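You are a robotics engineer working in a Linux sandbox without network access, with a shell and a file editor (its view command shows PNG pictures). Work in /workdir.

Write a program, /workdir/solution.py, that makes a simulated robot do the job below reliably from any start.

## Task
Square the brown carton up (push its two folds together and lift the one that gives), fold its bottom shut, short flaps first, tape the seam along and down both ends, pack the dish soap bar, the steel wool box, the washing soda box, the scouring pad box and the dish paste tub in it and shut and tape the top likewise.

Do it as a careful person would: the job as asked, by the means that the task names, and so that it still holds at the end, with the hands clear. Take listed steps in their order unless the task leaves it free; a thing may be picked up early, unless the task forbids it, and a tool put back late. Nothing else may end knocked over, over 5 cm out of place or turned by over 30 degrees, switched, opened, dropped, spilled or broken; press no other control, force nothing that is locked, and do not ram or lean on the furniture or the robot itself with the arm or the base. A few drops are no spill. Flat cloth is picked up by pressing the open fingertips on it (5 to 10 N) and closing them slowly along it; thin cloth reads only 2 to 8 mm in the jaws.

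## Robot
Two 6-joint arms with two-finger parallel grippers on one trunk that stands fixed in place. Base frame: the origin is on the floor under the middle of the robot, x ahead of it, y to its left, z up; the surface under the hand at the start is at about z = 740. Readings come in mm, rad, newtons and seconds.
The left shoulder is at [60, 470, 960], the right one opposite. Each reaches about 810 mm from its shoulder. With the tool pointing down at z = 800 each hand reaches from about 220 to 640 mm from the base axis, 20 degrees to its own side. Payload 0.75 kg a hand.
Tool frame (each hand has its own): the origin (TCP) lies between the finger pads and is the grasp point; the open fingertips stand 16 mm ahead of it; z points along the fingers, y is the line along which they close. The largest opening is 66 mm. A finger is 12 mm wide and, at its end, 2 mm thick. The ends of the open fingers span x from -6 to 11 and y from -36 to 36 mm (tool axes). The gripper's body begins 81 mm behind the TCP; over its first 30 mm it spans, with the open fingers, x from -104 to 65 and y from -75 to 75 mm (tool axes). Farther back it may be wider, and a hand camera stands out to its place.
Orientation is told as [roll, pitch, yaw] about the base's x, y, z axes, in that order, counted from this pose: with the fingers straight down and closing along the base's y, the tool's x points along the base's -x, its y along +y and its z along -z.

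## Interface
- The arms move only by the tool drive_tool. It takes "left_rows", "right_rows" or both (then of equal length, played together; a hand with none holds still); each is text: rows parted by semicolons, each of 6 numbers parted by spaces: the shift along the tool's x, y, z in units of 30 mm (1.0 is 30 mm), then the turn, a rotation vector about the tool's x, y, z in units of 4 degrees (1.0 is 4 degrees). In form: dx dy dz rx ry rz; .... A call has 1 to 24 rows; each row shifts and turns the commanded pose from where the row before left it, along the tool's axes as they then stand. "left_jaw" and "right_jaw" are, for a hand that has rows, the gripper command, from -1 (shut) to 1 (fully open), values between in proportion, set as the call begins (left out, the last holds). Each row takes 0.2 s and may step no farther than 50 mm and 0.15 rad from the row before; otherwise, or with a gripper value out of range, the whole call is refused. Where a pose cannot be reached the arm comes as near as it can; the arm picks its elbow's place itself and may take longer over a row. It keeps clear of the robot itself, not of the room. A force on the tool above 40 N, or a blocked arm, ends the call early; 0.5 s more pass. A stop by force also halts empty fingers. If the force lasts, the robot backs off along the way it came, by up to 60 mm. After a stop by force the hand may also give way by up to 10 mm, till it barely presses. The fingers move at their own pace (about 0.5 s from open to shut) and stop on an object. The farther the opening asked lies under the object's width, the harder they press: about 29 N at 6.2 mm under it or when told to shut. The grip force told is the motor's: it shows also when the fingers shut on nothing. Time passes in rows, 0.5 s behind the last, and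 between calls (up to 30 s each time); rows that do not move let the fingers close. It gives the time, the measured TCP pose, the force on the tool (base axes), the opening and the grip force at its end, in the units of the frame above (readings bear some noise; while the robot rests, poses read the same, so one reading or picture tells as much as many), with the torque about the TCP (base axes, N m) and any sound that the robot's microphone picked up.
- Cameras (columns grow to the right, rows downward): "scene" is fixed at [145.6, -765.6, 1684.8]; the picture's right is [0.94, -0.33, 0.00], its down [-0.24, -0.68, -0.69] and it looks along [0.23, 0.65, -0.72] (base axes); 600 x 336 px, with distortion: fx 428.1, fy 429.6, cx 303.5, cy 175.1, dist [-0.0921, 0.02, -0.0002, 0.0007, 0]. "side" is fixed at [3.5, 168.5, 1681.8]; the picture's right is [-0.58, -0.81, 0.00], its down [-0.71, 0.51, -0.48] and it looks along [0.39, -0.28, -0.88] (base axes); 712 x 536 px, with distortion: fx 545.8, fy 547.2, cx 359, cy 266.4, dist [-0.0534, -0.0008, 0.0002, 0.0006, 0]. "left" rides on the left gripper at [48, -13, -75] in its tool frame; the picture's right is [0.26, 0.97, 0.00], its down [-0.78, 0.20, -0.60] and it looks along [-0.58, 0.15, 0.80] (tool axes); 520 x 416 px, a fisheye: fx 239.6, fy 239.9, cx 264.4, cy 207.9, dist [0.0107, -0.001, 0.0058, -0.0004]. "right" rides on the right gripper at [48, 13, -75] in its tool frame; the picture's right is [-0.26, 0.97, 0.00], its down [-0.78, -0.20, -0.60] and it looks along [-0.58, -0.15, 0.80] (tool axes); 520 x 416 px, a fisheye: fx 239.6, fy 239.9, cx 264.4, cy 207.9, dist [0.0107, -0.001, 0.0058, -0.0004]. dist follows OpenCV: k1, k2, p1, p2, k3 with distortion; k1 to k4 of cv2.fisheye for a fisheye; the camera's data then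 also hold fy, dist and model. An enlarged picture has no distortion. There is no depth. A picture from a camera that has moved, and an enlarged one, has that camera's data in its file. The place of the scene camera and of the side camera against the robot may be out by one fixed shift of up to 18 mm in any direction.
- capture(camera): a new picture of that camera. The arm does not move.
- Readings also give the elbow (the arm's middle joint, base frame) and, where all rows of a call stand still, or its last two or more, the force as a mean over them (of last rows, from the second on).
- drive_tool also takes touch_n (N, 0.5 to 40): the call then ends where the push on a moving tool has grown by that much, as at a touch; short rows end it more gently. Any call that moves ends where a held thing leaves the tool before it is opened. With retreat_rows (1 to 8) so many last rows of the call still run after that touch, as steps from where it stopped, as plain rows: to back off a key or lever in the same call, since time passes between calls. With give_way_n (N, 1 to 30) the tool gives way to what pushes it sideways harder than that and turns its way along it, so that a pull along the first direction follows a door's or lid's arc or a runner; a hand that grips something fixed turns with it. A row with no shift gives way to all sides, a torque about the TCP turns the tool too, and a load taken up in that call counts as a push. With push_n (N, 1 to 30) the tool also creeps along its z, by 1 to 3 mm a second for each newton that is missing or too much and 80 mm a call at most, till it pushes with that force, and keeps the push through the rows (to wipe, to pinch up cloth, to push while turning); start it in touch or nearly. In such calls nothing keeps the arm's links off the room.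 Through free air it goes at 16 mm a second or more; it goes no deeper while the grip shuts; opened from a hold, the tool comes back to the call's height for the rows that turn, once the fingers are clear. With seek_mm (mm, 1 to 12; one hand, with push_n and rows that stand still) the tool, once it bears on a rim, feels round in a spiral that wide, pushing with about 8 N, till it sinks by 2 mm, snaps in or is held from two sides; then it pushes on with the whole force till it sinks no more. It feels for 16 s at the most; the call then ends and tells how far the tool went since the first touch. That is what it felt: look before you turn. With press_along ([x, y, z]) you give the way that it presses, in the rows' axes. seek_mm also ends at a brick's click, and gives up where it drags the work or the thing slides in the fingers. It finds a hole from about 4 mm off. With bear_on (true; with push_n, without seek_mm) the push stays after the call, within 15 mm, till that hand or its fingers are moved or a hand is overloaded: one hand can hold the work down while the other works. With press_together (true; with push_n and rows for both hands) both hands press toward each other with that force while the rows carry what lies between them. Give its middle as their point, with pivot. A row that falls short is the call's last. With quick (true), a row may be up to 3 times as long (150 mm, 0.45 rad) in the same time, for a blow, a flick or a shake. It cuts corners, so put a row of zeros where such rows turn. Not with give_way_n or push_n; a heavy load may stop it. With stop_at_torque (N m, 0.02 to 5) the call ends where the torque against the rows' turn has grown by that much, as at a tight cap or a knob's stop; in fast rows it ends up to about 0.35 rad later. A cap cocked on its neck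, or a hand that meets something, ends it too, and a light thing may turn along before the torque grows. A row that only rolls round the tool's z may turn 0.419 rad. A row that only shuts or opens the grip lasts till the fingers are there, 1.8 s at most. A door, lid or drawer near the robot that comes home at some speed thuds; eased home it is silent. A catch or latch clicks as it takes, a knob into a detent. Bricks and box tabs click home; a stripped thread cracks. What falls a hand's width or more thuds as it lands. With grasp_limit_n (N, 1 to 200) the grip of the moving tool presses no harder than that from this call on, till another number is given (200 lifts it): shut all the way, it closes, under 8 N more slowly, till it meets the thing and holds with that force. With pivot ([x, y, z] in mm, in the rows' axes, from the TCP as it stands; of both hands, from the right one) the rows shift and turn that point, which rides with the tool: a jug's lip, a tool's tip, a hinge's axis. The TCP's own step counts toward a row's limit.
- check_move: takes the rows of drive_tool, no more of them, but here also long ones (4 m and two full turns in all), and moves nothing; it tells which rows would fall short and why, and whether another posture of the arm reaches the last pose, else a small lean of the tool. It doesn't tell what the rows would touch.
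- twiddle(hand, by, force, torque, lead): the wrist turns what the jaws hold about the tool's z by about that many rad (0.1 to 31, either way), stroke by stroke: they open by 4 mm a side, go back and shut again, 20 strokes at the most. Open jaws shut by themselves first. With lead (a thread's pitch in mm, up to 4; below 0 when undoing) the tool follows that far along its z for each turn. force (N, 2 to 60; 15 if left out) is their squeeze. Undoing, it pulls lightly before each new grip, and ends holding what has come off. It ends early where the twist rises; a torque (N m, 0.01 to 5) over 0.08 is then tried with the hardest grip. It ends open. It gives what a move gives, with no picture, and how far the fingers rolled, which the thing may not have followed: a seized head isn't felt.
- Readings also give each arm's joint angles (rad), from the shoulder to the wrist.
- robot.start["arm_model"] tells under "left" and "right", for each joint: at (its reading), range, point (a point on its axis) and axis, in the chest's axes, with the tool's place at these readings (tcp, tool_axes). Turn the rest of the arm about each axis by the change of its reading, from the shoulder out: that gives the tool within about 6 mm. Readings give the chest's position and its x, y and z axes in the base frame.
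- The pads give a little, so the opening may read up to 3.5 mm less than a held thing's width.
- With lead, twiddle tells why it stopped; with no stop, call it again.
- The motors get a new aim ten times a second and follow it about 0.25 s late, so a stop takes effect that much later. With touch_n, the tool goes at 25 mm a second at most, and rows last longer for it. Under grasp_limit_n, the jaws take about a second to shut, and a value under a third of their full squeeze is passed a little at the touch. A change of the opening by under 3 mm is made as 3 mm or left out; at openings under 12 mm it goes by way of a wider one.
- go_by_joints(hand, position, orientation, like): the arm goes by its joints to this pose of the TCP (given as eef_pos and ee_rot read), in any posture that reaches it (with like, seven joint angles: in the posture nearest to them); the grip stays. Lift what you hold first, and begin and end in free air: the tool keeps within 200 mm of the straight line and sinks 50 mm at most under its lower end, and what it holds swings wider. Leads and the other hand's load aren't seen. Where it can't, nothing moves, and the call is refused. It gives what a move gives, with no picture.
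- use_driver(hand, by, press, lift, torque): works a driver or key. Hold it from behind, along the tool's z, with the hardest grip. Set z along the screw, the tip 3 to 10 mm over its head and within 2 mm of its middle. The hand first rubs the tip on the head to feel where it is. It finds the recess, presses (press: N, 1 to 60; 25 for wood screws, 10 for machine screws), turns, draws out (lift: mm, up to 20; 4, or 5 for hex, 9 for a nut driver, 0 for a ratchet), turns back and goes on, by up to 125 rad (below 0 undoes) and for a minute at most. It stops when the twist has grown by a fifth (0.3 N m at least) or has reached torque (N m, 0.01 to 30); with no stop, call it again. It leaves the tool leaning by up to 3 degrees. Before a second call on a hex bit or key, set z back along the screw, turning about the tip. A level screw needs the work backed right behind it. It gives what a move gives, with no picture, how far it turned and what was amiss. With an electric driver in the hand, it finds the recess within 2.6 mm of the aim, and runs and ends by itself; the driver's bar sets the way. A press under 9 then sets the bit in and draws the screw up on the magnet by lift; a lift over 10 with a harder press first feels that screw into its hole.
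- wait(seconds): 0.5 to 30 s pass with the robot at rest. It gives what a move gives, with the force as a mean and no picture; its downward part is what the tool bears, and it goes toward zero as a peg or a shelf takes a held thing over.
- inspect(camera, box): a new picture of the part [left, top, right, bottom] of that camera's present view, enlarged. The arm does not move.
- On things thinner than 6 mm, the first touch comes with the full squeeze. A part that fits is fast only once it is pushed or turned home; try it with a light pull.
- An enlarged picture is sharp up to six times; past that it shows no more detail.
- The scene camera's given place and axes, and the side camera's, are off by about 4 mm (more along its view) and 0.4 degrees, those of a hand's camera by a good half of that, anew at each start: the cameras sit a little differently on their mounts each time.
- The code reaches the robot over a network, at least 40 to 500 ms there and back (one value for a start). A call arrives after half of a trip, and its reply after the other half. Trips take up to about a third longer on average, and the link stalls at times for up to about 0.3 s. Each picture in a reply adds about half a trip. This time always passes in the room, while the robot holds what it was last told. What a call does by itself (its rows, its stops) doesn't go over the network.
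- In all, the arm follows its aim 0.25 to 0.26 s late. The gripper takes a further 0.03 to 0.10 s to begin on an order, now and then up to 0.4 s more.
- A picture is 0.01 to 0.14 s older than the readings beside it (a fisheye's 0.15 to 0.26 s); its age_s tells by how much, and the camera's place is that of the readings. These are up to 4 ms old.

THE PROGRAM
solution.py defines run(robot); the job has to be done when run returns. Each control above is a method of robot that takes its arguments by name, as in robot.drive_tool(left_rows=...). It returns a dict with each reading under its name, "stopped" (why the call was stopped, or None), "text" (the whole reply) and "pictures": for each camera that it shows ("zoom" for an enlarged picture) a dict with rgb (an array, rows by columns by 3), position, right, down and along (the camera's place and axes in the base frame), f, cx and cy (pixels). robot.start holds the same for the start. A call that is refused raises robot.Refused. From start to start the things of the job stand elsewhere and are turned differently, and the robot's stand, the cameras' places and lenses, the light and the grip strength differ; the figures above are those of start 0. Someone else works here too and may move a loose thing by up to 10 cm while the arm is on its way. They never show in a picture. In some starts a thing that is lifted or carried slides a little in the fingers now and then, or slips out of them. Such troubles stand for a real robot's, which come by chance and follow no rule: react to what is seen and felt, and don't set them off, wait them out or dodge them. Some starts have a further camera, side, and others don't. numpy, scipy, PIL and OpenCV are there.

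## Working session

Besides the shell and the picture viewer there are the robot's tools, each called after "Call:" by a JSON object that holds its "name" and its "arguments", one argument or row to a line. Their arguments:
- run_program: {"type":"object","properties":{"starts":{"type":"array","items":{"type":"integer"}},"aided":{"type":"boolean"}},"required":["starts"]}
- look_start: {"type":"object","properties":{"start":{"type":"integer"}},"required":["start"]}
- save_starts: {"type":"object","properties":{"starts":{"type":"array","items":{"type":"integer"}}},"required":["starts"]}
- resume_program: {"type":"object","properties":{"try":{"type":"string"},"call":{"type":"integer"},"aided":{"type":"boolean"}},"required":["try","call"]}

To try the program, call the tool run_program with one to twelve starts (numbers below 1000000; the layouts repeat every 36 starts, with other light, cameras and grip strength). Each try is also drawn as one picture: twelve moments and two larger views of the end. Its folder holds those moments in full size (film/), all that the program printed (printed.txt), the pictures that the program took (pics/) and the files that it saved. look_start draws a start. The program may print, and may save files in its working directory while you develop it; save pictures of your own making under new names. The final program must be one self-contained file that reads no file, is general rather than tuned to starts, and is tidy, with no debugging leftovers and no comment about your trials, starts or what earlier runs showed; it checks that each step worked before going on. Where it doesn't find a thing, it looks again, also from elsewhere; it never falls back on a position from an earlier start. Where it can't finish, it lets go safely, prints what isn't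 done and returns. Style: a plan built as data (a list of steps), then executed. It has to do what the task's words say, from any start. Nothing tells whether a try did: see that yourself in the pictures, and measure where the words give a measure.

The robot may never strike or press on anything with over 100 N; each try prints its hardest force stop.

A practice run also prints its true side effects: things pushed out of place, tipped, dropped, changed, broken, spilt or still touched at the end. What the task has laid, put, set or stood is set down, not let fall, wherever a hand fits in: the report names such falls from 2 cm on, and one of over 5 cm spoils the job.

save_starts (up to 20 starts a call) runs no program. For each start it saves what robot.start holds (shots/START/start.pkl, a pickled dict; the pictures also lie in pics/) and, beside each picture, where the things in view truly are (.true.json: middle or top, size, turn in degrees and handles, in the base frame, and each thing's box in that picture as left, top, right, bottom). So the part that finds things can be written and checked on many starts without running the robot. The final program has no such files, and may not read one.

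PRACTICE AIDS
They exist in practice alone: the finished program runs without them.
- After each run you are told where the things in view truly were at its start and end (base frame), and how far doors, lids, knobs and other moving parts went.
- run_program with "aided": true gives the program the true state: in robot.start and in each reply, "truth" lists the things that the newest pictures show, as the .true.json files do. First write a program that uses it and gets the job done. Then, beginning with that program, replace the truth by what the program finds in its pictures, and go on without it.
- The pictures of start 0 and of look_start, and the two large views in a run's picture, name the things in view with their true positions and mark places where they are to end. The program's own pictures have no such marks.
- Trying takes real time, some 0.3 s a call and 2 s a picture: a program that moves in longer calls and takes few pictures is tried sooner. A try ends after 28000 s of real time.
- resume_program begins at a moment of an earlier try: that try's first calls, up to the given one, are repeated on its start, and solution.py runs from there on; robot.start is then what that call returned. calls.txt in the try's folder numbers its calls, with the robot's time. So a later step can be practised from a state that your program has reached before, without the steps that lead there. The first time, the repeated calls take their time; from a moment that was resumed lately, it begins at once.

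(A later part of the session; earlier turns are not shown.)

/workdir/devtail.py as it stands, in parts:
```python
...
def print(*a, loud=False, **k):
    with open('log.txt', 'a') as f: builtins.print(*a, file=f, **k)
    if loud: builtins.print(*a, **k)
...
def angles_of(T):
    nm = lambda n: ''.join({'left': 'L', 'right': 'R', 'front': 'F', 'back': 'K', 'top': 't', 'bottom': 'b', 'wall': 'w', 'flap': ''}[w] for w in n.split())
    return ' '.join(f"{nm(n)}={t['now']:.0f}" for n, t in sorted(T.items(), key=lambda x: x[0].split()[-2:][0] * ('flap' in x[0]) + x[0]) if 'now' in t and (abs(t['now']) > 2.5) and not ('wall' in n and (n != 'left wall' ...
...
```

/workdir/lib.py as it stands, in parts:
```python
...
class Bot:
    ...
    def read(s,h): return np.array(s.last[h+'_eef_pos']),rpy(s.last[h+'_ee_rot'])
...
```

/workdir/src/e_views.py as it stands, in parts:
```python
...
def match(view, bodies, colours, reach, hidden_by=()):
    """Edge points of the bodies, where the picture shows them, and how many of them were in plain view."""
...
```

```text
truly, at the start (base frame, mm): brown carton middle [344.0, 105.0, 742.0], turned -65.0 degrees; dish soap bar middle [293.0, -170.0, 755.0], turned -79.0 degrees; brown carton inside top [303.0, 86.0, 813.0], turned -65.0 degrees; steel wool box middle [377.0, -204.0, 760.0], turned -86.0 degrees; washing soda box middle [455.0, -193.0, 758.0], turned 77.0 degrees; scouring pad box middle [543.0, -201.0, 759.0], turned -87.0 degrees; dish paste tub middle [634.0, -155.0, 759.0], turned 177.0 degrees; brown carton left wall middle [331.0, 132.0, 748.0], turned to 2.0 degrees (shut 90.0, open 0.0); brown carton left top flap middle [406.0, 166.0, 748.0], turned to 0.0 degrees (shut 90.0, open 0.0); brown carton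 left bottom flap middle [256.0, 98.0, 748.0], turned to 0.0 degrees (shut 90.0, open 0.0); brown carton front top flap middle [422.0, 141.0, 742.0], turned to 0.0 degrees (shut 90.0, open 0.0); brown carton front bottom flap middle [265.0, 69.0, 742.0], turned to 0.0 degrees (shut 90.0, open 0.0); purple t-shirt middle [487.0, -605.0, 762.0], its own corners (two of the hem, then the upper outer ends) [[454.0, -625.0, 746.0], [435.0, -614.0, 742.0], [507.0, -658.0, 743.0], [416.0, -557.0, 741.0]], the middle of its top edge [530.0, -588.0, 744.0], 25% lying open; brown carton back wall middle [402.0, -22.0, 751.0], turned to 178.0 degrees (shut 90.0, open 0.0); brown carton back top flap middle [480.0, 13.0, 751.0], turned to 0.0 degrees (shut 90.0, open 0.0); brown carton back bottom flap middle [323.0, -58.0, 751.0], turned to 0.0 degrees (shut 90.0, open 0.0)
truly, at the end (base frame, mm): brown carton middle [392.0, 81.0, 792.0], turned -45.0 degrees; dish soap bar middle [314.0, 77.0, 762.0], turned -136.0 degrees; brown carton inside top [341.0, 30.0, 748.0], turned -45.0 degrees; steel wool box middle [411.0, -9.0, 805.0], turned -132.0 degrees; washing soda box middle [363.0, 44.0, 761.0], turned 46.0 degrees; scouring pad box middle [397.0, -2.0, 766.0], turned -133.0 degrees; dish paste tub middle [363.0, 48.0, 798.0], turned -164.0 degrees; brown carton left top flap middle [297.0, 76.0, 839.0], turned to 89.9 degrees (shut 90.0, open 0.0); brown carton right top flap middle [389.0, -20.0, 839.0], turned to 89.9 degrees (shut 90.0, open 0.0); brown carton back top flap middle [320.0, 0.0, 843.0], turned to 90.1 degrees (shut 90.0, open 0.0); brown carton front top flap middle [366.0, 55.0, 843.0], turned to 90.3 degrees (shut 90.0, open 0.0); brown carton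 left wall middle [271.0, 100.0, 792.0], turned to 87.4 degrees (shut 90.0, open 0.0); brown carton back wall middle [294.0, -25.0, 792.0], turned to 92.6 degrees (shut 90.0, open 0.0); brown carton right wall middle [415.0, -45.0, 792.0], turned to 87.4 degrees (shut 90.0, open 0.0); folded blue t-shirt middle [411.0, -374.0, 770.0], turned -89.0 degrees; folded cream t-shirt middle [417.0, -369.0, 750.0], turned -91.0 degrees
truly, parts that move: brown carton left wall turns from 90 (shut) to 0 (open) degrees: 2 at the start, 2 to 135 on the way, 87.4 at the end; brown carton left top flap turns from 90 (shut) to 0 (open) degrees: 0 at the start, 0 to 146.6 on the way, 89.9 at the end; brown carton left bottom flap turns from 90 (shut) to 0 (open) degrees: 0 at the start, 0 to 146.9 on the way, 89.7 at the end; brown carton front top flap turns from 90 (shut) to 0 (open) degrees: 0 at the start, -1 to 90.4 on the way, 90.3 at the end; brown carton front bottom flap turns from 90 (shut) to 0 (open) degrees: 0 at the start, 0 to 90.4 on the way, 90 at the end; brown carton back wall turns from 90 (shut) to 0 (open) degrees: 178 at the start, 45 to 178 on the way, 92.6 at the end; brown carton back top flap turns from 90 (shut) to 0 (open) degrees: 0 at the start, 0 to 90.4 on the way, 90.1 at the end; brown carton back bottom flap turns from 90 (shut) to 0 (open) degrees: 0 at the start, -10.7 to 90.4 on the way, 90 at the end

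start 33: the program ran to its end; ended at 1326 s after 650 calls; force stops 1, the hardest at 40 N; side effects: none; picture: runs/071_start33/film.png
truly, at the start (base frame, mm): brown carton middle [421.0, 199.0, 742.0], turned -97.0 degrees; dish soap bar middle [324.0, -163.0, 755.0], turned -15.0 degrees; brown carton inside top [377.0, 204.0, 813.0], turned -97.0 degrees; steel wool box middle [427.0, -92.0, 760.0], turned -101.0 degrees; washing soda box middle [639.0, -277.0, 758.0], turned -90.0 degrees; scouring pad box middle [518.0, -123.0, 759.0], turned 8.0 degrees; dish paste tub middle [634.0, -165.0, 759.0], turned -170.0 degrees; brown carton left bottom flap middle [343.0, 239.0, 748.0], turned to 0.0 degrees (shut 90.0, open 0.0); brown carton front bottom flap middle [336.0, 209.0, 742.0], turned to 0.0 degrees (shut 90.0, open 0.0); brown carton left wall middle [425.0, 229.0, 748.0], turned to 2.0 degrees (shut 90.0, open 0.0); brown carton back bottom flap middle [319.0, 70.0, 751.0], turned to 0.0 degrees (shut 90.0, open 0.0); brown carton left top flap middle [507.0, 219.0, 748.0], turned to 0.0 degrees (shut 90.0, open 0.0); brown carton back wall middle [405.0, 60.0, 751.0], turned to 178.0 degrees (shut 90.0, open 0.0); brown carton front top flap middle [507.0, 189.0, 742.0], turned to 0.0 degrees (shut 90.0, open 0.0); brown carton right wall middle [401.0, 30.0, 744.0], turned to 2.0 degrees (shut 90.0, open 0.0); purple t-shirt middle [537.0, -555.0, 762.0], its own corners (two of the hem, then the upper outer ends) [[504.0, -575.0, 746.0], [485.0, -564.0, 742.0], [557.0, -608.0, 743.0], [466.0, -507.0, 741.0]], the middle of its top edge [580.0, -538.0, 744.0], 25% lying open
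truly, at the end (base frame, mm): brown carton middle [417.0, 90.0, 792.0], turned -44.0 degrees; dish soap bar middle [336.0, 83.0, 762.0], turned 46.0 degrees; brown carton inside top [368.0, 38.0, 748.0], turned -44.0 degrees; steel wool box middle [435.0, 1.0, 805.0], turned -131.0 degrees; washing soda box middle [385.0, 57.0, 761.0], turned -131.0 degrees; scouring pad box middle [427.0, 8.0, 766.0], turned 48.0 degrees; dish paste tub middle [384.0, 53.0, 798.0], turned -150.0 degrees; brown carton left top flap middle [323.0, 82.0, 839.0], turned to 90.0 degrees (shut 90.0, open 0.0); brown carton front top flap middle [392.0, 64.0, 843.0], turned to 90.3 degrees (shut 90.0, open 0.0); brown carton back top flap middle [347.0, 7.0, 843.0], turned to 90.1 degrees (shut 90.0, open 0.0); brown carton right top flap middle [417.0, -11.0, 839.0], turned to 90.0 degrees (shut 90.0, open 0.0); brown carton left wall middle [296.0, 106.0, 792.0], turned to 87.3 degrees (shut 90.0, open 0.0); brown carton back wall middle [322.0, -18.0, 792.0], turned to 92.7 degrees (shut 90.0, open 0.0); folded blue t-shirt middle [461.0, -324.0, 770.0], turned -89.0 degrees; brown carton right wall middle [443.0, -35.0, 792.0], turned to 87.3 degrees (shut 90.0, open 0.0); folded cream t-shirt middle [467.0, -319.0, 750.0], turned -91.0 degrees
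truly, parts that move: brown carton left bottom flap turns from 90 (shut) to 0 (open) degrees: 0 at the start, 0 to 147.1 on the way, 89.7 at the end; brown carton front bottom flap turns from 90 (shut) to 0 (open) degrees: 0 at the start, -1.5 to 90.4 on the way, 90 at the end; brown carton left wall turns from 90 (shut) to 0 (open) degrees: 2 at the start, 2 to 135 on the way, 87.3 at the end; brown carton back bottom flap turns from 90 (shut) to 0 (open) degrees: 0 at the start, -7.4 to 90.4 on the way, 90 at the end; brown carton left top flap turns from 90 (shut) to 0 (open) degrees: 0 at the start, 0 to 147.2 on the way, 90 at the end; brown carton back wall turns from 90 (shut) to 0 (open) degrees: 178 at the start, 45 to 178 on the way, 92.7 at the end; brown carton front top flap turns from 90 (shut) to 0 (open) degrees: 0 at the start, -0.8 to 90.4 on the way, 90.3 at the end; brown carton right wall turns from 90 (shut) to 0 (open) degrees: 2 at the start, 2 to 135 on the way, 87.3 at the end

start 1: the program ran to its end; ended at 461 s after 232 calls; force stops 2, the hardest at 47 N; side effects: none; picture: runs/071_start1/film.png
truly, at the start (base frame, mm): dish soap bar middle [341.0, -135.0, 755.0], turned -166.0 degrees; brown carton inside top [363.0, 147.0, 813.0], turned -61.0 degrees; steel wool box middle [439.0, -156.0, 760.0], turned -87.0 degrees; washing soda box middle [533.0, -126.0, 758.0], turned -156.0 degrees; scouring pad box middle [630.0, -206.0, 759.0], turned -91.0 degrees; dish paste tub middle [729.0, -230.0, 759.0], turned 85.0 degrees; brown carton left bottom flap middle [315.0, 156.0, 748.0], turned to 0.0 degrees (shut 90.0, open 0.0); brown carton front bottom flap middle [327.0, 127.0, 742.0], turned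 to 0.0 degrees (shut 90.0, open 0.0); brown carton left wall middle [388.0, 195.0, 748.0], turned to 2.0 degrees (shut 90.0, open 0.0); brown carton back bottom flap middle [394.0, 5.0, 751.0], turned to 0.0 degrees (shut 90.0, open 0.0); brown carton left top flap middle [460.0, 235.0, 748.0], turned to 0.0 degrees (shut 90.0, open 0.0); brown carton back wall middle [470.0, 47.0, 751.0], turned to 178.0 degrees (shut 90.0, open 0.0); brown carton front top flap middle [478.0, 211.0, 742.0], turned to 0.0 degrees (shut 90.0, open 0.0); brown carton right bottom flap middle [412.0, -20.0, 744.0], turned to -0.0 degrees (shut 90.0, open 0.0); brown carton right wall middle [484.0, 20.0, 744.0], turned to 2.0 degrees (shut 90.0, open 0.0); brown carton back top flap middle [545.0, 88.0, 751.0], turned to 0.0 degrees (shut 90.0, open 0.0)
truly, at the end (base frame, mm): brown carton middle [299.0, 31.0, 861.0], turned -91.0 degrees; dish soap bar middle [341.0, -135.0, 755.0], turned -166.0 degrees; brown carton inside top [371.0, 30.0, 906.0], turned -91.0 degrees; steel wool box middle [439.0, -156.0, 760.0], turned -87.0 degrees; washing soda box middle [533.0, -126.0, 758.0], turned -156.0 degrees; scouring pad box middle [630.0, -206.0, 759.0], turned -91.0 degrees; dish paste tub middle [729.0, -230.0, 759.0], turned 85.0 degrees; brown carton back bottom flap middle [444.0, 26.0, 948.0], turned to -1.5 degrees (shut 90.0, open 0.0); brown carton right bottom flap middle [371.0, -38.0, 909.0], turned to 89.0 degrees (shut 90.0, open 0.0); brown carton left bottom flap middle [371.0, 95.0, 909.0], turned to 89.3 degrees (shut 90.0, open 0.0); brown carton right wall middle [370.0, -73.0, 861.0], turned to 88.6 degrees (shut 90.0, open 0.0); brown carton left wall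 middle [373.0, 130.0, 861.0], turned to 88.6 degrees (shut 90.0, open 0.0); brown carton front bottom flap middle [298.0, 31.0, 948.0], turned to -1.5 degrees (shut 90.0, open 0.0); brown carton back wall middle [443.0, 26.0, 861.0], turned to 91.4 degrees (shut 90.0, open 0.0); brown carton right top flap middle [369.0, -73.0, 779.0], turned to 0.0 degrees (shut 90.0, open 0.0); brown carton left top flap middle [373.0, 130.0, 779.0], turned to 0.1 degrees (shut 90.0, open 0.0)
truly, parts that move: brown carton left bottom flap turns from 90 (shut) to 0 (open) degrees: 0 at the start, 0 to 147.5 on the way, 89.3 at the end; brown carton front bottom flap turns from 90 (shut) to 0 (open) degrees: 0 at the start, -1.5 to 0.3 on the way, -1.5 at the end; brown carton left wall turns from 90 (shut) to 0 (open) degrees: 2 at the start, 2 to 135 on the way, 88.6 at the end; brown carton back bottom flap turns from 90 (shut) to 0 (open) degrees: 0 at the start, -6.4 to 1.9 on the way, -1.5 at the end; brown carton left top flap turns from 90 (shut) to 0 (open) degrees: 0 at the start, 0 to 0.2 on the way, 0.1 at the end; brown carton back wall turns from 90 (shut) to 0 (open) degrees: 178 at the start, 45 to 178 on the way, 91.4 at the end; brown carton front top flap turns from 90 (shut) to 0 (open) degrees: 0 at the start, 0 to 0.2 on the way, 0.2 at the end; brown carton right bottom flap turns from 90 (shut) to 0 (open) degrees: -0 at the start, -0 to 147.1 on the way, 89 at the end
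TROUBLE in 6 lay the tape gun ready : the tape gun could not be brought within reach

start 5: the program ran to its end; ended at 1186 s after 629 calls; force stops 4, the hardest at 40 N; side effects: none; picture: runs/071_start5/film.png
truly, at the start (base frame, mm): brown carton middle [447.0, 58.0, 742.0], turned -92.0 degrees; dish soap bar middle [378.0, -247.0, 755.0], turned -82.0 degrees; brown carton inside top [402.0, 59.0, 813.0], turned -92.0 degrees; steel wool box middle [464.0, -244.0, 760.0], turned -96.0 degrees; washing soda box middle [544.0, -248.0, 758.0], turned -97.0 degrees; scouring pad box middle [633.0, -245.0, 759.0], turned -101.0 degrees; dish paste tub middle [723.0, -293.0, 759.0], turned -69.0 degrees; brown carton left bottom flap middle [365.0, 90.0, 748.0], turned to 0.0 degrees (shut 90.0, open 0.0); brown carton front bottom flap middle [360.0, 60.0, 742.0], turned to 0.0 degrees (shut 90.0, open 0.0); brown carton left wall middle [447.0, 88.0, 748.0], turned to 2.0 degrees (shut 90.0, open 0.0); brown carton back bottom flap middle [356.0, -79.0, 751.0], turned to 0.0 degrees (shut 90.0, open 0.0); brown carton left top flap middle [530.0, 86.0, 748.0], turned to 0.0 degrees (shut 90.0, open 0.0); brown carton back wall middle [442.0, -82.0, 751.0], turned to 178.0 degrees (shut 90.0, open 0.0); brown carton front top flap middle [533.0, 55.0, 742.0], turned to 0.0 degrees (shut 90.0, open 0.0); brown carton right bottom flap middle [359.0, -110.0, 744.0], turned to -0.0 degrees (shut 90.0, open 0.0); brown carton right wall middle [441.0, -112.0, 744.0], turned to 2.0 degrees (shut 90.0, open 0.0)
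truly, at the end (base frame, mm): brown carton middle [459.0, 93.0, 792.0], turned -44.0 degrees; dish soap bar middle [380.0, 85.0, 762.0], turned -132.0 degrees; brown carton inside top [410.0, 41.0, 748.0], turned -44.0 degrees; steel wool box middle [477.0, 0.0, 805.0], turned -132.0 degrees; washing soda box middle [433.0, 60.0, 761.0], turned -130.0 degrees; scouring pad box middle [468.0, 7.0, 766.0], turned -132.0 degrees; dish paste tub middle [430.0, 57.0, 798.0], turned -35.0 degrees; brown carton left top flap middle [364.0, 85.0, 839.0], turned to 90.0 degrees (shut 90.0, open 0.0); brown carton back top flap middle [388.0, 11.0, 843.0], turned to 90.1 degrees (shut 90.0, open 0.0); brown carton front top flap middle [435.0, 67.0, 843.0], turned to 90.3 degrees (shut 90.0, open 0.0); brown carton left wall middle [338.0, 109.0, 792.0], turned to 88.1 degrees (shut 90.0, open 0.0); brown carton right top flap middle [459.0, -7.0, 839.0], turned to 89.9 degrees (shut 90.0, open 0.0); brown carton back wall middle [364.0, -15.0, 792.0], turned to 91.9 degrees (shut 90.0, open 0.0); brown carton right wall middle [485.0, -31.0, 792.0], turned to 88.1 degrees (shut 90.0, open 0.0); brown carton left bottom flap middle [364.0, 85.0, 745.0], turned to 89.7 degrees (shut 90.0, open 0.0); brown carton back bottom flap middle [388.0, 11.0, 742.0], turned to 90.0 degrees (shut 90.0, open 0.0)
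truly, parts that move: brown carton left bottom flap turns from 90 (shut) to 0 (open) degrees: 0 at the start, 0 to 147.5 on the way, 89.7 at the end; brown carton front bottom flap turns from 90 (shut) to 0 (open) degrees: 0 at the start, 0 to 90.4 on the way, 90 at the end; brown carton left wall turns from 90 (shut) to 0 (open) degrees: 2 at the start, 2 to 135 on the way, 88.1 at the end; brown carton back bottom flap turns from 90 (shut) to 0 (open) degrees: 0 at the start, -10.2 to 90.3 on the way, 90 at the end; brown carton left top flap turns from 90 (shut) to 0 (open) degrees: 0 at the start, 0 to 147.2 on the way, 90 at the end; brown carton back wall turns from 90 (shut) to 0 (open) degrees: 178 at the start, 45 to 178 on the way, 91.9 at the end; brown carton front top flap turns from 90 (shut) to 0 (open) degrees: 0 at the start, -1 to 90.3 on the way, 90.3 at the end; brown carton right bottom flap turns from 90 (shut) to 0 (open) degrees: -0 at the start, -0.1 to 147.7 on the way, 89.7 at the end

start 9: the program ran to its end; ended at 918 s after 500 calls; force stops 0; side effects: ct box back is still touched; ct box front top is still touched; picture: runs/071_start9/film.png
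truly, at the start (base frame, mm): dish soap bar middle [300.0, -273.0, 755.0], turned -92.0 degrees; brown carton inside top [347.0, 30.0, 813.0], turned -97.0 degrees; steel wool box middle [392.0, -272.0, 760.0], turned -70.0 degrees; washing soda box middle [615.0, -294.0, 758.0], turned 95.0 degrees; scouring pad box middle [541.0, -250.0, 759.0], turned -98.0 degrees; dish paste tub middle [689.0, -299.0, 759.0], turned -2.0 degrees; brown carton left bottom flap middle [313.0, 65.0, 748.0], turned to 0.0 degrees (shut 90.0, open 0.0); brown carton left wall middle [395.0, 54.0, 748.0], turned to 2.0 degrees (shut 90.0, open 0.0); folded blue t-shirt middle [411.0, -474.0, 770.0], turned -89.0 degrees; brown carton front bottom flap middle [305.0, 36.0, 742.0], turned to 0.0 degrees (shut 90.0, open 0.0); folded cream t-shirt middle [417.0, -469.0, 750.0], turned -91.0 degrees; brown carton left top flap middle [477.0, 44.0, 748.0], turned to 0.0 degrees (shut 90.0, open 0.0); brown carton front top flap middle [477.0, 14.0, 742.0], turned to 0.0 degrees (shut 90.0, open 0.0); brown carton back bottom flap middle [287.0, -103.0, 751.0], turned to 0.0 degrees (shut 90.0, open 0.0); brown carton back wall middle [373.0, -114.0, 751.0], turned to 178.0 degrees (shut 90.0, open 0.0); brown carton right top flap middle [451.0, -155.0, 744.0], turned to -0.0 degrees (shut 90.0, open 0.0)
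truly, at the end (base frame, mm): brown carton middle [345.0, 20.0, 793.0], turned -65.0 degrees; dish soap bar middle [269.0, 44.0, 762.0], turned -153.0 degrees; brown carton inside top [280.0, -10.0, 748.0], turned -65.0 degrees; steel wool box middle [331.0, -71.0, 806.0], turned -152.0 degrees; washing soda box middle [304.0, -4.0, 762.0], turned 27.0 degrees; scouring pad box middle [322.0, -62.0, 767.0], turned -152.0 degrees; dish paste tub middle [304.0, -7.0, 799.0], turned 11.0 degrees; brown carton front top flap middle [341.0, 19.0, 879.0], turned to 6.3 degrees (shut 90.0, open 0.0); brown carton front bottom flap middle [313.0, 5.0, 742.0], turned to 89.9 degrees (shut 90.0, open 0.0); brown carton right top flap middle [308.0, -74.0, 840.0], turned to 88.7 degrees (shut 90.0, open 0.0); brown carton left top flap middle [254.0, 47.0, 840.0], turned to 89.2 degrees (shut 90.0, open 0.0); brown carton right wall middle [324.0, -105.0, 793.0], turned to 87.2 degrees (shut 90.0, open 0.0); brown carton right bottom flap middle [308.0, -74.0, 746.0], turned to 89.7 degrees (shut 90.0, open 0.0); brown carton back top flap middle [243.0, -35.0, 865.0], turned to 52.7 degrees (shut 90.0, open 0.0); brown carton left bottom flap middle [255.0, 48.0, 746.0], turned to 89.7 degrees (shut 90.0, open 0.0); brown carton left wall middle [238.0, 79.0, 793.0], turned to 87.2 degrees (shut 90.0, open 0.0)
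truly, parts that move: brown carton left bottom flap turns from 90 (shut) to 0 (open) degrees: 0 at the start, 0 to 148 on the way, 89.7 at the end; brown carton left wall turns from 90 (shut) to 0 (open) degrees: 2 at the start, 2 to 135 on the way, 87.2 at the end; brown carton front bottom flap turns from 90 (shut) to 0 (open) degrees: 0 at the start, 0 to 90.4 on the way, 89.9 at the end; brown carton left top flap turns from 90 (shut) to 0 (open) degrees: 0 at the start, 0 to 147.7 on the way, 89.2 at the end; brown carton front top flap turns from 90 (shut) to 0 (open) degrees: 0 at the start, -1.4 to 6.3 on the way, 6.3 at the end; brown carton back bottom flap turns from 90 (shut) to 0 (open) degrees: 0 at the start, -8.6 to 90.4 on the way, 90 at the end; brown carton back wall turns from 90 (shut) to 0 (open) degrees: 178 at the start, 45 to 178 on the way, 92.8 at the end; brown carton right top flap turns from 90 (shut) to 0 (open) degrees: -0 at the start, -0 to 104.2 on the way, 88.7 at the end
TROUBLE in 21 fold the long top flaps : the standing carton was not found

start 4: the program ran to its end; ended at 811 s after 455 calls; force stops 0; side effects: ct box back is still touched; ct box front top is still touched; picture: runs/071_start4/film.png
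truly, at the start (base frame, mm): brown carton middle [331.0, 3.0, 742.0], turned -67.0 degrees; dish soap bar middle [287.0, -303.0, 755.0], turned -93.0 degrees; brown carton inside top [290.0, -14.0, 813.0], turned -67.0 degrees; steel wool box middle [367.0, -307.0, 760.0], turned -88.0 degrees; washing soda box middle [455.0, -281.0, 758.0], turned -94.0 degrees; scouring pad box middle [537.0, -305.0, 759.0], turned -91.0 degrees; dish paste tub middle [617.0, -327.0, 759.0], turned 61.0 degrees; folded blue t-shirt middle [411.0, -474.0, 770.0], turned -89.0 degrees; folded cream t-shirt middle [417.0, -469.0, 750.0], turned -91.0 degrees; brown carton left wall middle [319.0, 31.0, 748.0], turned to 2.0 degrees (shut 90.0, open 0.0); brown carton left top flap middle [395.0, 63.0, 748.0], turned to 0.0 degrees (shut 90.0, open 0.0); brown carton front top flap middle [411.0, 36.0, 742.0], turned to 0.0 degrees (shut 90.0, open 0.0); brown carton left bottom flap middle [243.0, -1.0, 748.0], turned to 0.0 degrees (shut 90.0, open 0.0); brown carton front bottom flap middle [251.0, -30.0, 742.0], turned to 0.0 degrees (shut 90.0, open 0.0); brown carton back wall middle [385.0, -126.0, 751.0], turned to 178.0 degrees (shut 90.0, open 0.0); brown carton back top flap middle [465.0, -93.0, 751.0], turned to 0.0 degrees (shut 90.0, open 0.0)
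truly, at the end (base frame, mm): brown carton middle [345.0, 17.0, 793.0], turned -65.0 degrees; dish soap bar middle [270.0, 41.0, 762.0], turned -152.0 degrees; brown carton inside top [280.0, -13.0, 748.0], turned -65.0 degrees; steel wool box middle [331.0, -74.0, 805.0], turned -153.0 degrees; washing soda box middle [304.0, -3.0, 762.0], turned -153.0 degrees; scouring pad box middle [321.0, -64.0, 766.0], turned -153.0 degrees; dish paste tub middle [307.0, -5.0, 799.0], turned 74.0 degrees; brown carton front top flap middle [341.0, 16.0, 879.0], turned to 5.9 degrees (shut 90.0, open 0.0); brown carton front bottom flap middle [312.0, 3.0, 742.0], turned to 90.0 degrees (shut 90.0, open 0.0); brown carton right top flap middle [307.0, -76.0, 840.0], turned to 88.7 degrees (shut 90.0, open 0.0); brown carton left top flap middle [254.0, 45.0, 840.0], turned to 88.7 degrees (shut 90.0, open 0.0); brown carton right wall middle [323.0, -108.0, 793.0], turned to 87.2 degrees (shut 90.0, open 0.0); brown carton right bottom flap middle [307.0, -76.0, 746.0], turned to 89.7 degrees (shut 90.0, open 0.0); brown carton back top flap middle [243.0, -37.0, 865.0], turned to 52.7 degrees (shut 90.0, open 0.0); brown carton left bottom flap middle [255.0, 45.0, 746.0], turned to 89.7 degrees (shut 90.0, open 0.0); brown carton left wall middle [238.0, 77.0, 792.0], turned to 87.2 degrees (shut 90.0, open 0.0)
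truly, parts that move: brown carton left wall turns from 90 (shut) to 0 (open) degrees: 2 at the start, 2 to 135 on the way, 87.2 at the end; brown carton left top flap turns from 90 (shut) to 0 (open) degrees: 0 at the start, 0 to 147.1 on the way, 88.7 at the end; brown carton front top flap turns from 90 (shut) to 0 (open) degrees: 0 at the start, -0.5 to 5.9 on the way, 5.9 at the end; brown carton left bottom flap turns from 90 (shut) to 0 (open) degrees: 0 at the start, 0 to 147.9 on the way, 89.7 at the end; brown carton front bottom flap turns from 90 (shut) to 0 (open) degrees: 0 at the start, 0 to 90.4 on the way, 90 at the end; brown carton back wall turns from 90 (shut) to 0 (open) degrees: 178 at the start, 45 to 178 on the way, 92.8 at the end; brown carton back top flap turns from 90 (shut) to 0 (open) degrees: 0 at the start, -0.3 to 90.4 on the way, 52.7 at the end; brown carton back bottom flap turns from 90 (shut) to 0 (open) degrees: 0 at the start, -8.5 to 90.4 on the way, 90 at the end
TROUBLE in 21 fold the long top flaps : the standing carton was not found

start 32: the program ran to its end; ended at 1089 s after 604 calls; force stops 2, the hardest at 40 N; side effects: ct gun on the floor; dish soap bar was let fall 2 cm into its place; picture: runs/071_start32/film.png
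truly, at the start (base frame, mm): brown carton middle [456.0, 107.0, 742.0], turned -92.0 degrees; dish soap bar middle [329.0, -247.0, 755.0], turned -96.0 degrees; brown carton inside top [411.0, 108.0, 813.0], turned -92.0 degrees; steel wool box middle [413.0, -175.0, 760.0], turned -85.0 degrees; washing soda box middle [503.0, -219.0, 758.0], turned -88.0 degrees; scouring pad box middle [710.0, -228.0, 759.0], turned 3.0 degrees; dish paste tub middle [613.0, -216.0, 759.0], turned -34.0 degrees; brown carton left bottom flap middle [374.0, 139.0, 748.0], turned to 0.0 degrees (shut 90.0, open 0.0); brown carton front bottom flap middle [370.0, 109.0, 742.0], turned to 0.0 degrees (shut 90.0, open 0.0); brown carton right bottom flap middle [369.0, -61.0, 744.0], turned to -0.0 degrees (shut 90.0, open 0.0); brown carton back bottom flap middle [366.0, -31.0, 751.0], turned to 0.0 degrees (shut 90.0, open 0.0); brown carton right wall middle [451.0, -63.0, 744.0], turned to 2.0 degrees (shut 90.0, open 0.0); brown carton left wall middle [457.0, 137.0, 748.0], turned to 2.0 degrees (shut 90.0, open 0.0); brown carton back wall middle [452.0, -33.0, 751.0], turned to 178.0 degrees (shut 90.0, open 0.0); folded blue t-shirt middle [461.0, -424.0, 770.0], turned -89.0 degrees; brown carton right top flap middle [534.0, -65.0, 744.0], turned to -0.0 degrees (shut 90.0, open 0.0)
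truly, at the end (base frame, mm): brown carton middle [430.0, 139.0, 792.0], turned -35.0 degrees; dish soap bar middle [352.0, 119.0, 762.0], turned -122.0 degrees; brown carton inside top [389.0, 80.0, 748.0], turned -35.0 degrees; steel wool box middle [462.0, 53.0, 805.0], turned -122.0 degrees; washing soda box middle [405.0, 98.0, 761.0], turned -123.0 degrees; scouring pad box middle [452.0, 57.0, 766.0], turned 56.0 degrees; dish paste tub middle [405.0, 100.0, 798.0], turned -23.0 degrees; brown carton front top flap middle [414.0, 116.0, 865.0], turned to 51.3 degrees (shut 90.0, open 0.0); brown carton left top flap middle [338.0, 118.0, 840.0], turned to 89.3 degrees (shut 90.0, open 0.0); brown carton back top flap middle [369.0, 41.0, 865.0], turned to 52.9 degrees (shut 90.0, open 0.0); brown carton left wall middle [308.0, 137.0, 792.0], turned to 87.2 degrees (shut 90.0, open 0.0); brown carton right top flap middle [445.0, 39.0, 840.0], turned to 88.7 degrees (shut 90.0, open 0.0); brown carton back wall middle [353.0, 18.0, 792.0], turned to 92.8 degrees (shut 90.0, open 0.0); brown carton left bottom flap middle [338.0, 118.0, 745.0], turned to 89.7 degrees (shut 90.0, open 0.0); brown carton right wall middle [475.0, 20.0, 792.0], turned to 87.2 degrees (shut 90.0, open 0.0); brown carton front bottom flap middle [410.0, 110.0, 742.0], turned to 90.0 degrees (shut 90.0, open 0.0)
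truly, parts that move: brown carton left bottom flap turns from 90 (shut) to 0 (open) degrees: 0 at the start, 0 to 147.5 on the way, 89.7 at the end; brown carton front bottom flap turns from 90 (shut) to 0 (open) degrees: 0 at the start, 0 to 90.4 on the way, 90 at the end; brown carton right bottom flap turns from 90 (shut) to 0 (open) degrees: -0 at the start, -0 to 147.9 on the way, 89.7 at the end; brown carton back bottom flap turns from 90 (shut) to 0 (open) degrees: 0 at the start, -9.5 to 90.4 on the way, 90 at the end; brown carton right wall turns from 90 (shut) to 0 (open) degrees: 2 at the start, 2 to 135 on the way, 87.2 at the end; brown carton left wall turns from 90 (shut) to 0 (open) degrees: 2 at the start, 2 to 135 on the way, 87.2 at the end; brown carton back wall turns from 90 (shut) to 0 (open) degrees: 178 at the start, 45 to 178 on the way, 92.8 at the end; brown carton right top flap turns from 90 (shut) to 0 (open) degrees: -0 at the start, -0 to 103.6 on the way, 88.7 at the end
TROUBLE in 24 lay the tape gun down again : the tape gun was not found

start 15: the program ran to its end; ended at 929 s after 473 calls; force stops 0; side effects: none; picture: runs/071_start15/film.png
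truly, at the start (base frame, mm): dish soap bar middle [302.0, -247.0, 755.0], turned -91.0 degrees; brown carton inside top [405.0, 171.0, 813.0], turned -78.0 degrees; steel wool box middle [395.0, -116.0, 760.0], turned -85.0 degrees; washing soda box middle [503.0, -111.0, 758.0], turned -88.0 degrees; scouring pad box middle [579.0, -131.0, 759.0], turned -95.0 degrees; dish paste tub middle [665.0, -203.0, 759.0], turned 176.0 degrees; brown carton left bottom flap middle [362.0, 193.0, 748.0], turned to 0.0 degrees (shut 90.0, open 0.0); brown carton front bottom flap middle [364.0, 162.0, 742.0], turned to 0.0 degrees (shut 90.0, open 0.0); brown carton left wall middle [442.0, 209.0, 748.0], turned to 2.0 degrees (shut 90.0, open 0.0); brown carton back bottom flap middle [393.0, 25.0, 751.0], turned to 0.0 degrees (shut 90.0, open 0.0); brown carton left top flap middle [523.0, 226.0, 748.0], turned to 0.0 degrees (shut 90.0, open 0.0); brown carton back wall middle [477.0, 43.0, 751.0], turned to 178.0 degrees (shut 90.0, open 0.0); brown carton front top flap middle [533.0, 198.0, 742.0], turned to 0.0 degrees (shut 90.0, open 0.0); brown carton back top flap middle [562.0, 61.0, 751.0], turned to 0.0 degrees (shut 90.0, open 0.0); purple t-shirt middle [537.0, -555.0, 762.0], its own corners (two of the hem, then the upper outer ends) [[504.0, -575.0, 746.0], [485.0, -564.0, 742.0], [557.0, -608.0, 743.0], [466.0, -507.0, 741.0]], the middle of its top edge [580.0, -538.0, 744.0], 25% lying open; red tape gun middle [680.0, 109.0, 769.0], turned 89.0 degrees
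truly, at the end (base frame, mm): brown carton middle [346.0, 99.0, 792.0], turned 0.0 degrees; dish soap bar middle [295.0, 39.0, 762.0], turned -88.0 degrees; brown carton inside top [346.0, 27.0, 748.0], turned 0.0 degrees; steel wool box middle [368.0, -141.0, 760.0], turned -63.0 degrees; washing soda box middle [437.0, -113.0, 758.0], turned -109.0 degrees; scouring pad box middle [481.0, -139.0, 759.0], turned -104.0 degrees; dish paste tub middle [665.0, -203.0, 759.0], turned 176.0 degrees; folded blue t-shirt middle [461.0, -324.0, 770.0], turned -89.0 degrees; folded cream t-shirt middle [467.0, -319.0, 750.0], turned -91.0 degrees; brown carton front top flap middle [346.0, 100.0, 879.0], turned to -0.6 degrees (shut 90.0, open 0.0); brown carton back top flap middle [353.0, -44.0, 879.0], turned to 0.7 degrees (shut 90.0, open 0.0); brown carton left top flap middle [248.0, 27.0, 875.0], turned to 1.3 degrees (shut 90.0, open 0.0); brown carton right top flap middle [451.0, 28.0, 875.0], turned to 0.0 degrees (shut 90.0, open 0.0); purple t-shirt middle [537.0, -555.0, 762.0], its own corners (two of the hem, then the upper outer ends) [[504.0, -575.0, 746.0], [485.0, -564.0, 742.0], [557.0, -608.0, 743.0], [466.0, -507.0, 741.0]], the middle of its top edge [580.0, -538.0, 744.0], 25% lying open; brown carton back wall middle [353.0, -44.0, 792.0], turned to 92.8 degrees (shut 90.0, open 0.0); brown carton left wall middle [247.0, 27.0, 792.0], turned to 87.2 degrees (shut 90.0, open 0.0)
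truly, parts that move: brown carton left bottom flap turns from 90 (shut) to 0 (open) degrees: 0 at the start, 0 to 147.3 on the way, 89.8 at the end; brown carton front bottom flap turns from 90 (shut) to 0 (open) degrees: 0 at the start, -1.5 to 90.4 on the way, 90.2 at the end; brown carton left wall turns from 90 (shut) to 0 (open) degrees: 2 at the start, 2 to 135 on the way, 87.2 at the end; brown carton back bottom flap turns from 90 (shut) to 0 (open) degrees: 0 at the start, -5.9 to 90.4 on the way, 90.1 at the end; brown carton left top flap turns from 90 (shut) to 0 (open) degrees: 0 at the start, 0 to 4.2 on the way, 1.3 at the end; brown carton back wall turns from 90 (shut) to 0 (open) degrees: 178 at the start, 45 to 178 on the way, 92.8 at the end; brown carton front top flap turns from 90 (shut) to 0 (open) degrees: 0 at the start, -0.6 to 5.8 on the way, -0.6 at the end; brown carton back top flap turns from 90 (shut) to 0 (open) degrees: 0 at the start, -0.1 to 6 on the way, 0.7 at the end
TROUBLE in 15 pack the scouring pad box at the right end : the scouring pad box could not be picked up
```

```bash
cd /workdir
sed -i "s/\[w\] for w in n.split())/.get(w, '?') for w in n.split())/" devtail.py
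cat > lg.py <<'E'
"""python3 lg.py 071_start20 21 23 [-e] : compact log of steps a..b"""
import sys,re
run,a,b=sys.argv[1],int(sys.argv[2]),int(sys.argv[3]); step=None; L=open(f'/workdir/runs/{run}/log.txt').read().split('\n'); out=[]; cur=[]
for l in L:
    m=re.match(r'== (\d+) ',l); cur.append(l)
    if m:
        step=int(m[1])
        if a<=step<=b: out+=cur
        cur=[]
if step is None or a<=step+1<=b: out+=cur
for l in out:
    if not l.strip() or ('IKWARN' in l and '-k' not in sys.argv) or ('eyes' in l and '-e' not in sys.argv) or ('rigid' in l and '-r' not in sys.argv) or l.startswith(('  File','    ')) and 'rigid' not in l: continue
    l=re.sub(r'-?\d+\.\d*',lambda m:str(round(float(m[0]))) if 'eyes' not in l or abs(float(m[0]))>1.1 else m[0],l); l=re.sub(r'\[ +','[',l); l=re.sub(r' +\]',']',l); l=re.sub(r' +',' ',l)
    l=re.sub(r'\(the readings.*','',l).replace('the force on the tool passed its limit','force').replace('heard: ','')
    if '-a' not in sys.argv: l=re.sub(r' [LRFK]b=(89|90)| Lw=8[5-9]| [LR]t=(89|90)','',l); l=re.sub(r' (soap|wool|soda|pad|paste)\[[^]]*\] y\S+ t\S+','',l)
    print(l[:210])
E
python3 lg.py 071_start20 22 24 -r
```

```text
#479 gripped: l[401 -6 821] d[-4 7 -23] F[5 -2 -4] r[631 -98 768] d[1 -2 0] F[2 1 0] Kt=53 Ft=3
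#489 plumb: l[327 -58 824] d[16 12 -21] F[0 9 3] r[295 -249 1080] d[-1 1 4] F[2 4 0] Kt=53
== 22 take the tape gun again done at call 489 t=866
#492 roll -136 -20: l[327 -58 823] d[16 12 -21] F[4 5 4] r[262 101 1055] d[1 0 5] F[-1 -12 -6] Kt=53
 rigid[-134 4 -15] lean 12 F[11 -6 -6] M[-4 -6 11] w22
#497 roll -108 -53: l[327 -58 823] d[17 12 -21] F[4 2 4] r[267 88 1011] d[1 -1 -6] F[-1 16 -4] Kt=53
 rigid[-104 -1 -59] lean 7 F[-15 5 -4] M[-9 94 -10] w22
#499 roll -108 -12: l[327 -58 823] d[17 12 -22] F[6 2 4] r[292 38 1051] d[6 -3 -2] F[2 12 -2] Kt=53
 rigid[-93 7 -16] lean 19 F[-11 6 -2] M[6 16 -10] w22
#501 roll -104 -53: l[327 -58 823] d[17 12 -22] F[8 2 2] r[272 82 1009] d[4 -3 -8] F[0 17 -4] Kt=53
 rigid[-91 3 -61] lean 6 F[-16 6 -4] M[-8 86 -20] w23
#503 roll -104 -12: l[327 -58 822] d[17 12 -22] F[7 0 3] r[293 33 1054] d[6 -5 1] F[0 13 -2] Kt=53 Ft=-3
 rigid[-84 8 -14] lean 18 F[-12 5 -2] M[-6 24 -2] w22
#505 roll -100 -53: l[327 -58 822] d[16 12 -22] F[6 0 3] r[276 78 1010] d[7 -4 -7] F[-1 18 -3] Kt=53
 rigid[-82 6 -60] lean 5 F[-18 6 -3] M[7 115 -17] w23
#507 roll -100 -12: l[328 -57 822] d[17 13 -22] F[7 0 3] r[297 29 1055] d[8 -6 3] F[-1 13 -1] Kt=53 Ft=-5
 rigid[-75 12 -13] lean 17 F[-12 4 -1] M[-12 24 9] w23
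#509 roll -93 26: l[327 -58 822] d[17 13 -23] F[8 1 4] r[288 31 1087] d[-3 2 -4] F[2 10 -2] Kt=53
 rigid[-96 -3 22] lean 21 F[-9 6 -2] M[-19 -32 -14] w22
#512 roll -45 12: l[327 -57 821] d[17 13 -23] F[8 0 2] r[288 25 1079] d[-6 4 -3] F[-3 -1 0] Kt=53
 rigid[-63 -7 10] lean 14 F[0 -3 0] M[20 163 46] w23
#514 roll -93 24: l[327 -57 821] d[17 13 -23] F[4 4 3] r[292 28 1089] d[1 0 0] F[2 10 -1] Kt=53
 rigid[-92 1 24] lean 21 F[-9 5 -1] M[-16 -40 -12] w22
#516 roll -45 8: l[327 -57 821] d[17 13 -23] F[4 3 2] r[289 23 1063] d[-5 3 -15] F[-2 -2 -6] Kt=53
 rigid[-56 -12 -6] lean 13 F[1 -2 -6] M[37 148 17] w23
#518 roll -93 24: l[327 -57 821] d[16 13 -24] F[6 4 4] r[293 27 1090] d[2 -1 1] F[2 11 -2] Kt=53
 rigid[-90 1 25] lean 21 F[-10 6 -2] M[-12 -45 -13] w22
#520 roll -45 4: l[327 -57 821] d[16 13 -24] F[7 1 2] r[287 24 1054] d[-6 4 -19] F[-2 0 -6] Kt=53
 rigid[-57 -15 -15] lean 13 F[0 -2 -6] M[44 154 16] w23
#524 roll 35 12: l[364 -35 827] d[2 4 -17] F[-4 0 4] r[343 -107 1055] d[-4 1 -16] F[2 14 -5] Kt=53
 rigid[37 -11 -5] lean 25 F[-12 7 -5] M[-10 66 20] w22
#526 roll -45 24: l[364 -34 826] d[3 4 -19] F[-4 3 1] r[295 17 1099] d[1 -3 5] F[-1 -8 -7] Kt=53
 rigid[-43 1 30] lean 11 F[8 -4 -7] M[-11 -2 6] w22
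#529 roll 35 8: l[365 -33 824] d[4 5 -20] F[-1 2 2] r[348 -113 1050] d[2 -4 -17] F[3 9 -4] Kt=52 box[262 -166 792] 81
 rigid[52 -5 -12] lean 23 F[-7 6 -4] M[-3 -1 -5] w22
#531 roll -45 24: l[365 -33 823] d[4 6 -21] F[-2 2 1] r[297 18 1100] d[3 -2 6] F[-2 -9 -7] Kt=52 box[262 -166 792] 81
 rigid[-43 4 30] lean 11 F[8 -5 -7] M[4 -12 8] w22
#534 roll 35 4: l[365 -33 823] d[4 6 -22] F[-2 2 1] r[348 -114 1042] d[2 -6 -21] F[2 10 -3] Kt=52 box[262 -173 792] 81
 rigid[54 -7 -21] lean 23 F[-9 6 -3] M[0 6 -14] w22
#537 roll 106 12: l[364 -33 822] d[3 6 -23] F[-1 1 0] r[402 -244 1039] d[2 -9 2] F[-1 3 4] Kt=52 box[274 -192 794] 73 tilt89
 rigid[118 5 11] lean 44 F[-3 1 4] M[19 36 -21] w22
#539 roll 35 24: l[364 -33 821] d[3 6 -23] F[0 1 1] r[347 -110 1092] d[0 -2 8] F[-4 -6 -8] Kt=52 box[274 -192 794] 73 tilt89
 rigid[33 3 34] lean 27 F[4 -6 -8] M[4 -27 5] w22
#542 roll 106 8: l[365 -32 820] d[4 6 -24] F[0 1 0] r[401 -245 1029] d[2 -9 -4] F[0 4 1] Kt=52 box[290 -215 794] 60 tilt89
 rigid[126 4 -3] lean 42 F[-3 1 1] M[18 -1 -12] w22
#545 roll 35 24: l[364 -32 820] d[3 6 -24] F[-1 1 1] r[347 -112 1090] d[0 -4 6] F[-2 -6 -7] Kt=52 box[290 -215 794] 60 tilt89
 rigid[34 2 31] lean 27 F[5 -4 -7] M[4 -19 7] w22
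#548 roll 106 4: l[365 -32 820] d[4 6 -25] F[-1 0 0] r[402 -247 1021] d[2 -11 -8] F[0 3 0] Kt=52 box[294 -227 794] 55 tilt89
 rigid[132 2 -15] lean 41 F[-2 1 0] M[18 -16 -24] w22
#550 roll 132 12: l[364 -32 819] d[3 6 -25] F[0 1 0] r[429 -310 996] d[1 -6 6] F[-6 2 -2] Kt=52 box[298 -230 794] 51 tilt89
 rigid[136 9 22] lean 63 F[-4 -5 -2] M[-19 -40 -5] w22
#552 roll 108 -10: l[364 -32 819] d[3 6 -25] F[0 1 0] r[436 -318 915] d[4 -3 17] F[4 -4 4] Kt=52 Ft=22
 rigid[108 11 26] lean 87 F[5 2 4] M[40 142 18] w25
#554 roll 108 -58: l[364 -32 819] d[3 6 -25] F[-1 1 0] r[432 -310 860] d[1 4 11] F[-5 0 10] Ft=80
 rigid[101 3 -34] lean 85 F[-1 -5 10] M[-1 101 25] w25
#556 roll 104 -10: l[364 -32 819] d[3 6 -25] F[-1 1 0] r[429 -309 902] d[0 1 5] F[5 -2 -6] Kt=69 Ft=66
 rigid[100 2 4] lean 84 F[4 4 -6] M[-1 12 3] w22
#558 roll 104 -58: l[364 -32 819] d[3 6 -26] F[-1 1 0] r[430 -306 861] d[0 5 11] F[-2 2 11] Ft=88
 rigid[96 2 -32] lean 86 F[-3 -2 11] M[-7 120 -17] w24
#560 roll 100 -10: l[364 -32 819] d[3 6 -26] F[0 0 1] r[426 -301 903] d[-2 5 6] F[5 0 -7] Kt=72 Ft=72
 rigid[92 0 4] lean 84 F[2 5 -7] M[-8 -6 -9] w22
#562 roll 100 -58: l[364 -32 819] d[3 6 -26] F[0 0 0] r[428 -300 861] d[0 6 11] F[-2 -2 10] Ft=90
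 rigid[90 3 -31] lean 86 F[1 -3 10] M[-11 94 -3] w23
#565 roll 215 -20: l[364 -32 819] d[3 6 -26] F[0 1 0] r[408 -256 1052] d[1 -3 7] F[2 3 -8] Kt=53 Ft=50 box[328 -301 793] 192 tilt89
 rigid[210 6 -12] lean 22 F[-2 3 -8] M[33 11 -14] w22
== 23 tape the top done at call 567 t=1030
Traceback (most recent call last):
KeyError: 'light'
```

```bash
cd /workdir && for s in 20 9 0; do echo "-- $s"; python3 lg.py 071_start$s 20 21 -e; done; for s in 33 5 32; do echo "-- $s"; python3 lg.py 071_start$s 21 21 | head -3; done
```

```text
-- 20
#421 over: l[401 92 812] d[1 1 1] F[3 -13 10] r[401 -54 831] d[0 1 -3] F[-2 1 17] Lt=147 Rt=102 box[373 9 792] 91
#428 behind: l[283 71 897] d[0 1 0] F[2 -2 -5] r[401 -54 830] d[0 1 -3] F[-3 1 19] Rt=103 box[374 9 792] 91
#430 trapped: l[358 69 849] d[0 -2 1] F[-2 2 9] r[404 -56 830] d[3 -1 -3] F[-1 -1 18] Kt=87 Rt=103 box[382 10 792] 86
 eyes #435 standing carton: [383, 9, 85, 0.08, 89, 50, 88] 0.97 342
== 20 fold the short top flaps done at call 435 t=775
#447 turned: l[395 108 885] d[0 0 1] F[-5 4 1] Kt=50 box[368 36 792] 136
#453 right folded: l[397 107 884] d[2 -1 3] F[-5 3 21] r[333 40 847] d[-1 -2 1] F[-1 -3 16] Kt=90 box[368 35 792] 136
 eyes #457 standing carton: [372, 32, 136, -0.86, 90, 89, 90] 1.01 183
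#463 left folded: l[426 20 821] d[4 11 -24] F[8 1 3] r[333 41 846] d[-1 -1 1] F[-2 -1 17] Kt=90 box[344 8 792] 117
#467 held: l[402 -5 819] d[-3 8 -26] F[9 -5 -3] r[300 -1 948] d[-1 -3 -3] F[2 6 -3] Kt=53 Ft=3 box[296 -20 792] 114
 eyes #469 standing carton: [333, 13, 154, 90, 90, 90, 90] 0.39 74
 eyes #469 standing carton: [298, -16, 112, 90, 90, 90, 90] 0.66 90
== 21 fold the long top flaps done at call 469 t=828
-- 9
#448 over: l[400 92 811] d[0 1 0] F[4 -11 11] r[404 -56 832] d[1 0 -1] F[-7 -5 18] Lt=148 Rt=103 box[374 11 792] 90
#455 behind: l[284 68 896] d[1 0 -1] F[6 -8 -1] r[404 -56 832] d[2 0 -2] F[-2 0 20] Rt=104 box[374 11 792] 90
#457 trapped: l[359 69 849] d[1 -1 1] F[-2 2 7] r[406 -57 832] d[3 -2 -2] F[-2 -2 20] Kt=89 Rt=104 box[380 11 792] 87
 eyes #462 standing carton: [381, 12, 87, 0.67, 89, 50, 88] 0.94 343
== 20 fold the short top flaps done at call 462 t=857
#474 turned: l[372 108 883] d[0 0 0] F[0 -2 -5] Kt=52 box[346 35 793] 136 tilt91
#481 right folded: l[375 111 882] d[3 3 1] F[0 5 4] r[311 41 848] d[0 -1 2] F[-9 -14 21] Kt=90 box[348 38 792] 136
 eyes #485 standing carton: [350, 39, 135, 1.02, 90, 91, 90] 0.97 188
#489 left folded: l[402 27 818] d[2 11 -28] F[2 1 2] r[312 43 844] d[1 0 -1] F[-2 -3 14] Kt=90 box[324 6 792] 118
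#493 held: l[382 5 815] d[-1 10 -30] F[9 -4 -4] r[275 10 950] d[-4 1 0] F[2 6 -3] Kt=53 Ft=6 box[282 -13 792] 115
 eyes #495 standing carton: [323, 6, 118, 90, 90, 90, 90] 0.35 51
 eyes #495 standing carton: [283, -11, 114, 90, 91, 90, 90] 0.6 85
 eyes #500 standing carton: [343, 19, 118, 90, 91, 90, 90] 0.31 80
 eyes #500 standing carton: [290, -9, 119, 90, 91, 90, 90] 0.37 90
TROUBLE in 21 fold the long top flaps : the standing carton was not found
-- 0
#446 over: l[402 91 808] d[1 -1 -2] F[6 -13 11] r[402 -55 830] d[-1 -1 -3] F[-5 -4 16] Lt=147 Rt=103 box[371 1 792] 89
#453 behind: l[284 70 897] d[0 -1 0] F[4 -5 -2] r[403 -55 830] d[0 -1 -4] F[-3 0 20] Lt=88 Rt=104 box[371 1 792] 90
#455 trapped: l[356 70 846] d[-3 -2 -1] F[-3 1 7] r[404 -56 830] d[1 -2 -4] F[-2 0 20] Kt=89 Rt=104 box[376 1 792] 87
 eyes #460 standing carton: [383, 12, 88, 0.95, 88, 50, 88] 0.94 355
== 20 fold the short top flaps done at call 460 t=899
#471 turned: l[371 108 884] d[-1 0 0] F[-6 7 0] Kt=52 Lt=88 box[341 26 794] 136
#478 right folded: l[373 107 882] d[1 -1 1] F[-3 4 14] r[313 42 847] d[2 -1 1] F[-8 -14 20] Kt=90 box[343 24 792] 136
 eyes #482 standing carton: [348, 35, 136, 0.82, 90, 91, 90] 0.98 187
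#487 left folded: l[397 13 842] d[-1 1 -3] F[4 -1 18] r[314 43 847] d[2 1 1] F[-4 -8 19] Kt=90 Ft=90 box[344 26 792] 135
#491 held: l[382 -8 843] d[1 2 -2] F[10 -9 5] r[275 6 950] d[-2 1 -1] F[3 7 -2] Kt=90 Ft=88 box[344 27 792] 135
 eyes #493 standing carton: [349, 36, 137, 90, 90, 90, 90] 1.01 167
== 21 fold the long top flaps done at call 493 t=957
-- 33
#536 turned: l[394 109 884] d[1 1 0] F[7 -6 0] Kt=52 box[369 34 792] 137
#542 right folded: l[394 109 883] d[0 1 3] F[4 -2 10] r[333 40 847] d[1 -3 1] F[-8 -16 21] Kt=90 box[369 34 792] 137
#550 left folded: l[422 16 843] d[1 4 -3] F[5 1 21] r[334 42 847] d[2 -1 1] F[-4 -9 19] Kt=90 Ft=90 box[370 35 792] 136
-- 5
#501 turned: l[432 108 884] d[-1 0 0] F[-7 6 0] Kt=52 Rt=88 box[411 35 792] 137
#508 right folded: l[434 108 884] d[1 0 3] F[-3 2 16] r[374 38 847] d[2 -4 2] F[-8 -12 19] Kt=90 box[412 36 792] 137
#518 left folded: l[458 15 843] d[-2 3 -3] F[0 0 15] r[374 41 847] d[2 -2 2] F[-5 -6 18] Kt=90 Ft=90 box[413 37 792] 137
-- 32
#454 turned: l[393 108 883] d[0 0 -1] F[0 -2 -7] Kt=52 box[364 36 792] 137
#459 right folded: l[395 112 882] d[2 4 1] F[1 3 5] r[330 41 847] d[-2 -1 1] F[-9 -17 23] Kt=90 box[367 40 792] 137
#468 left folded: l[417 17 842] d[-2 3 -4] F[0 0 16] r[332 43 847] d[0 1 1] F[-5 -9 20] Kt=90 Ft=90 box[368 42 792] 136
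```

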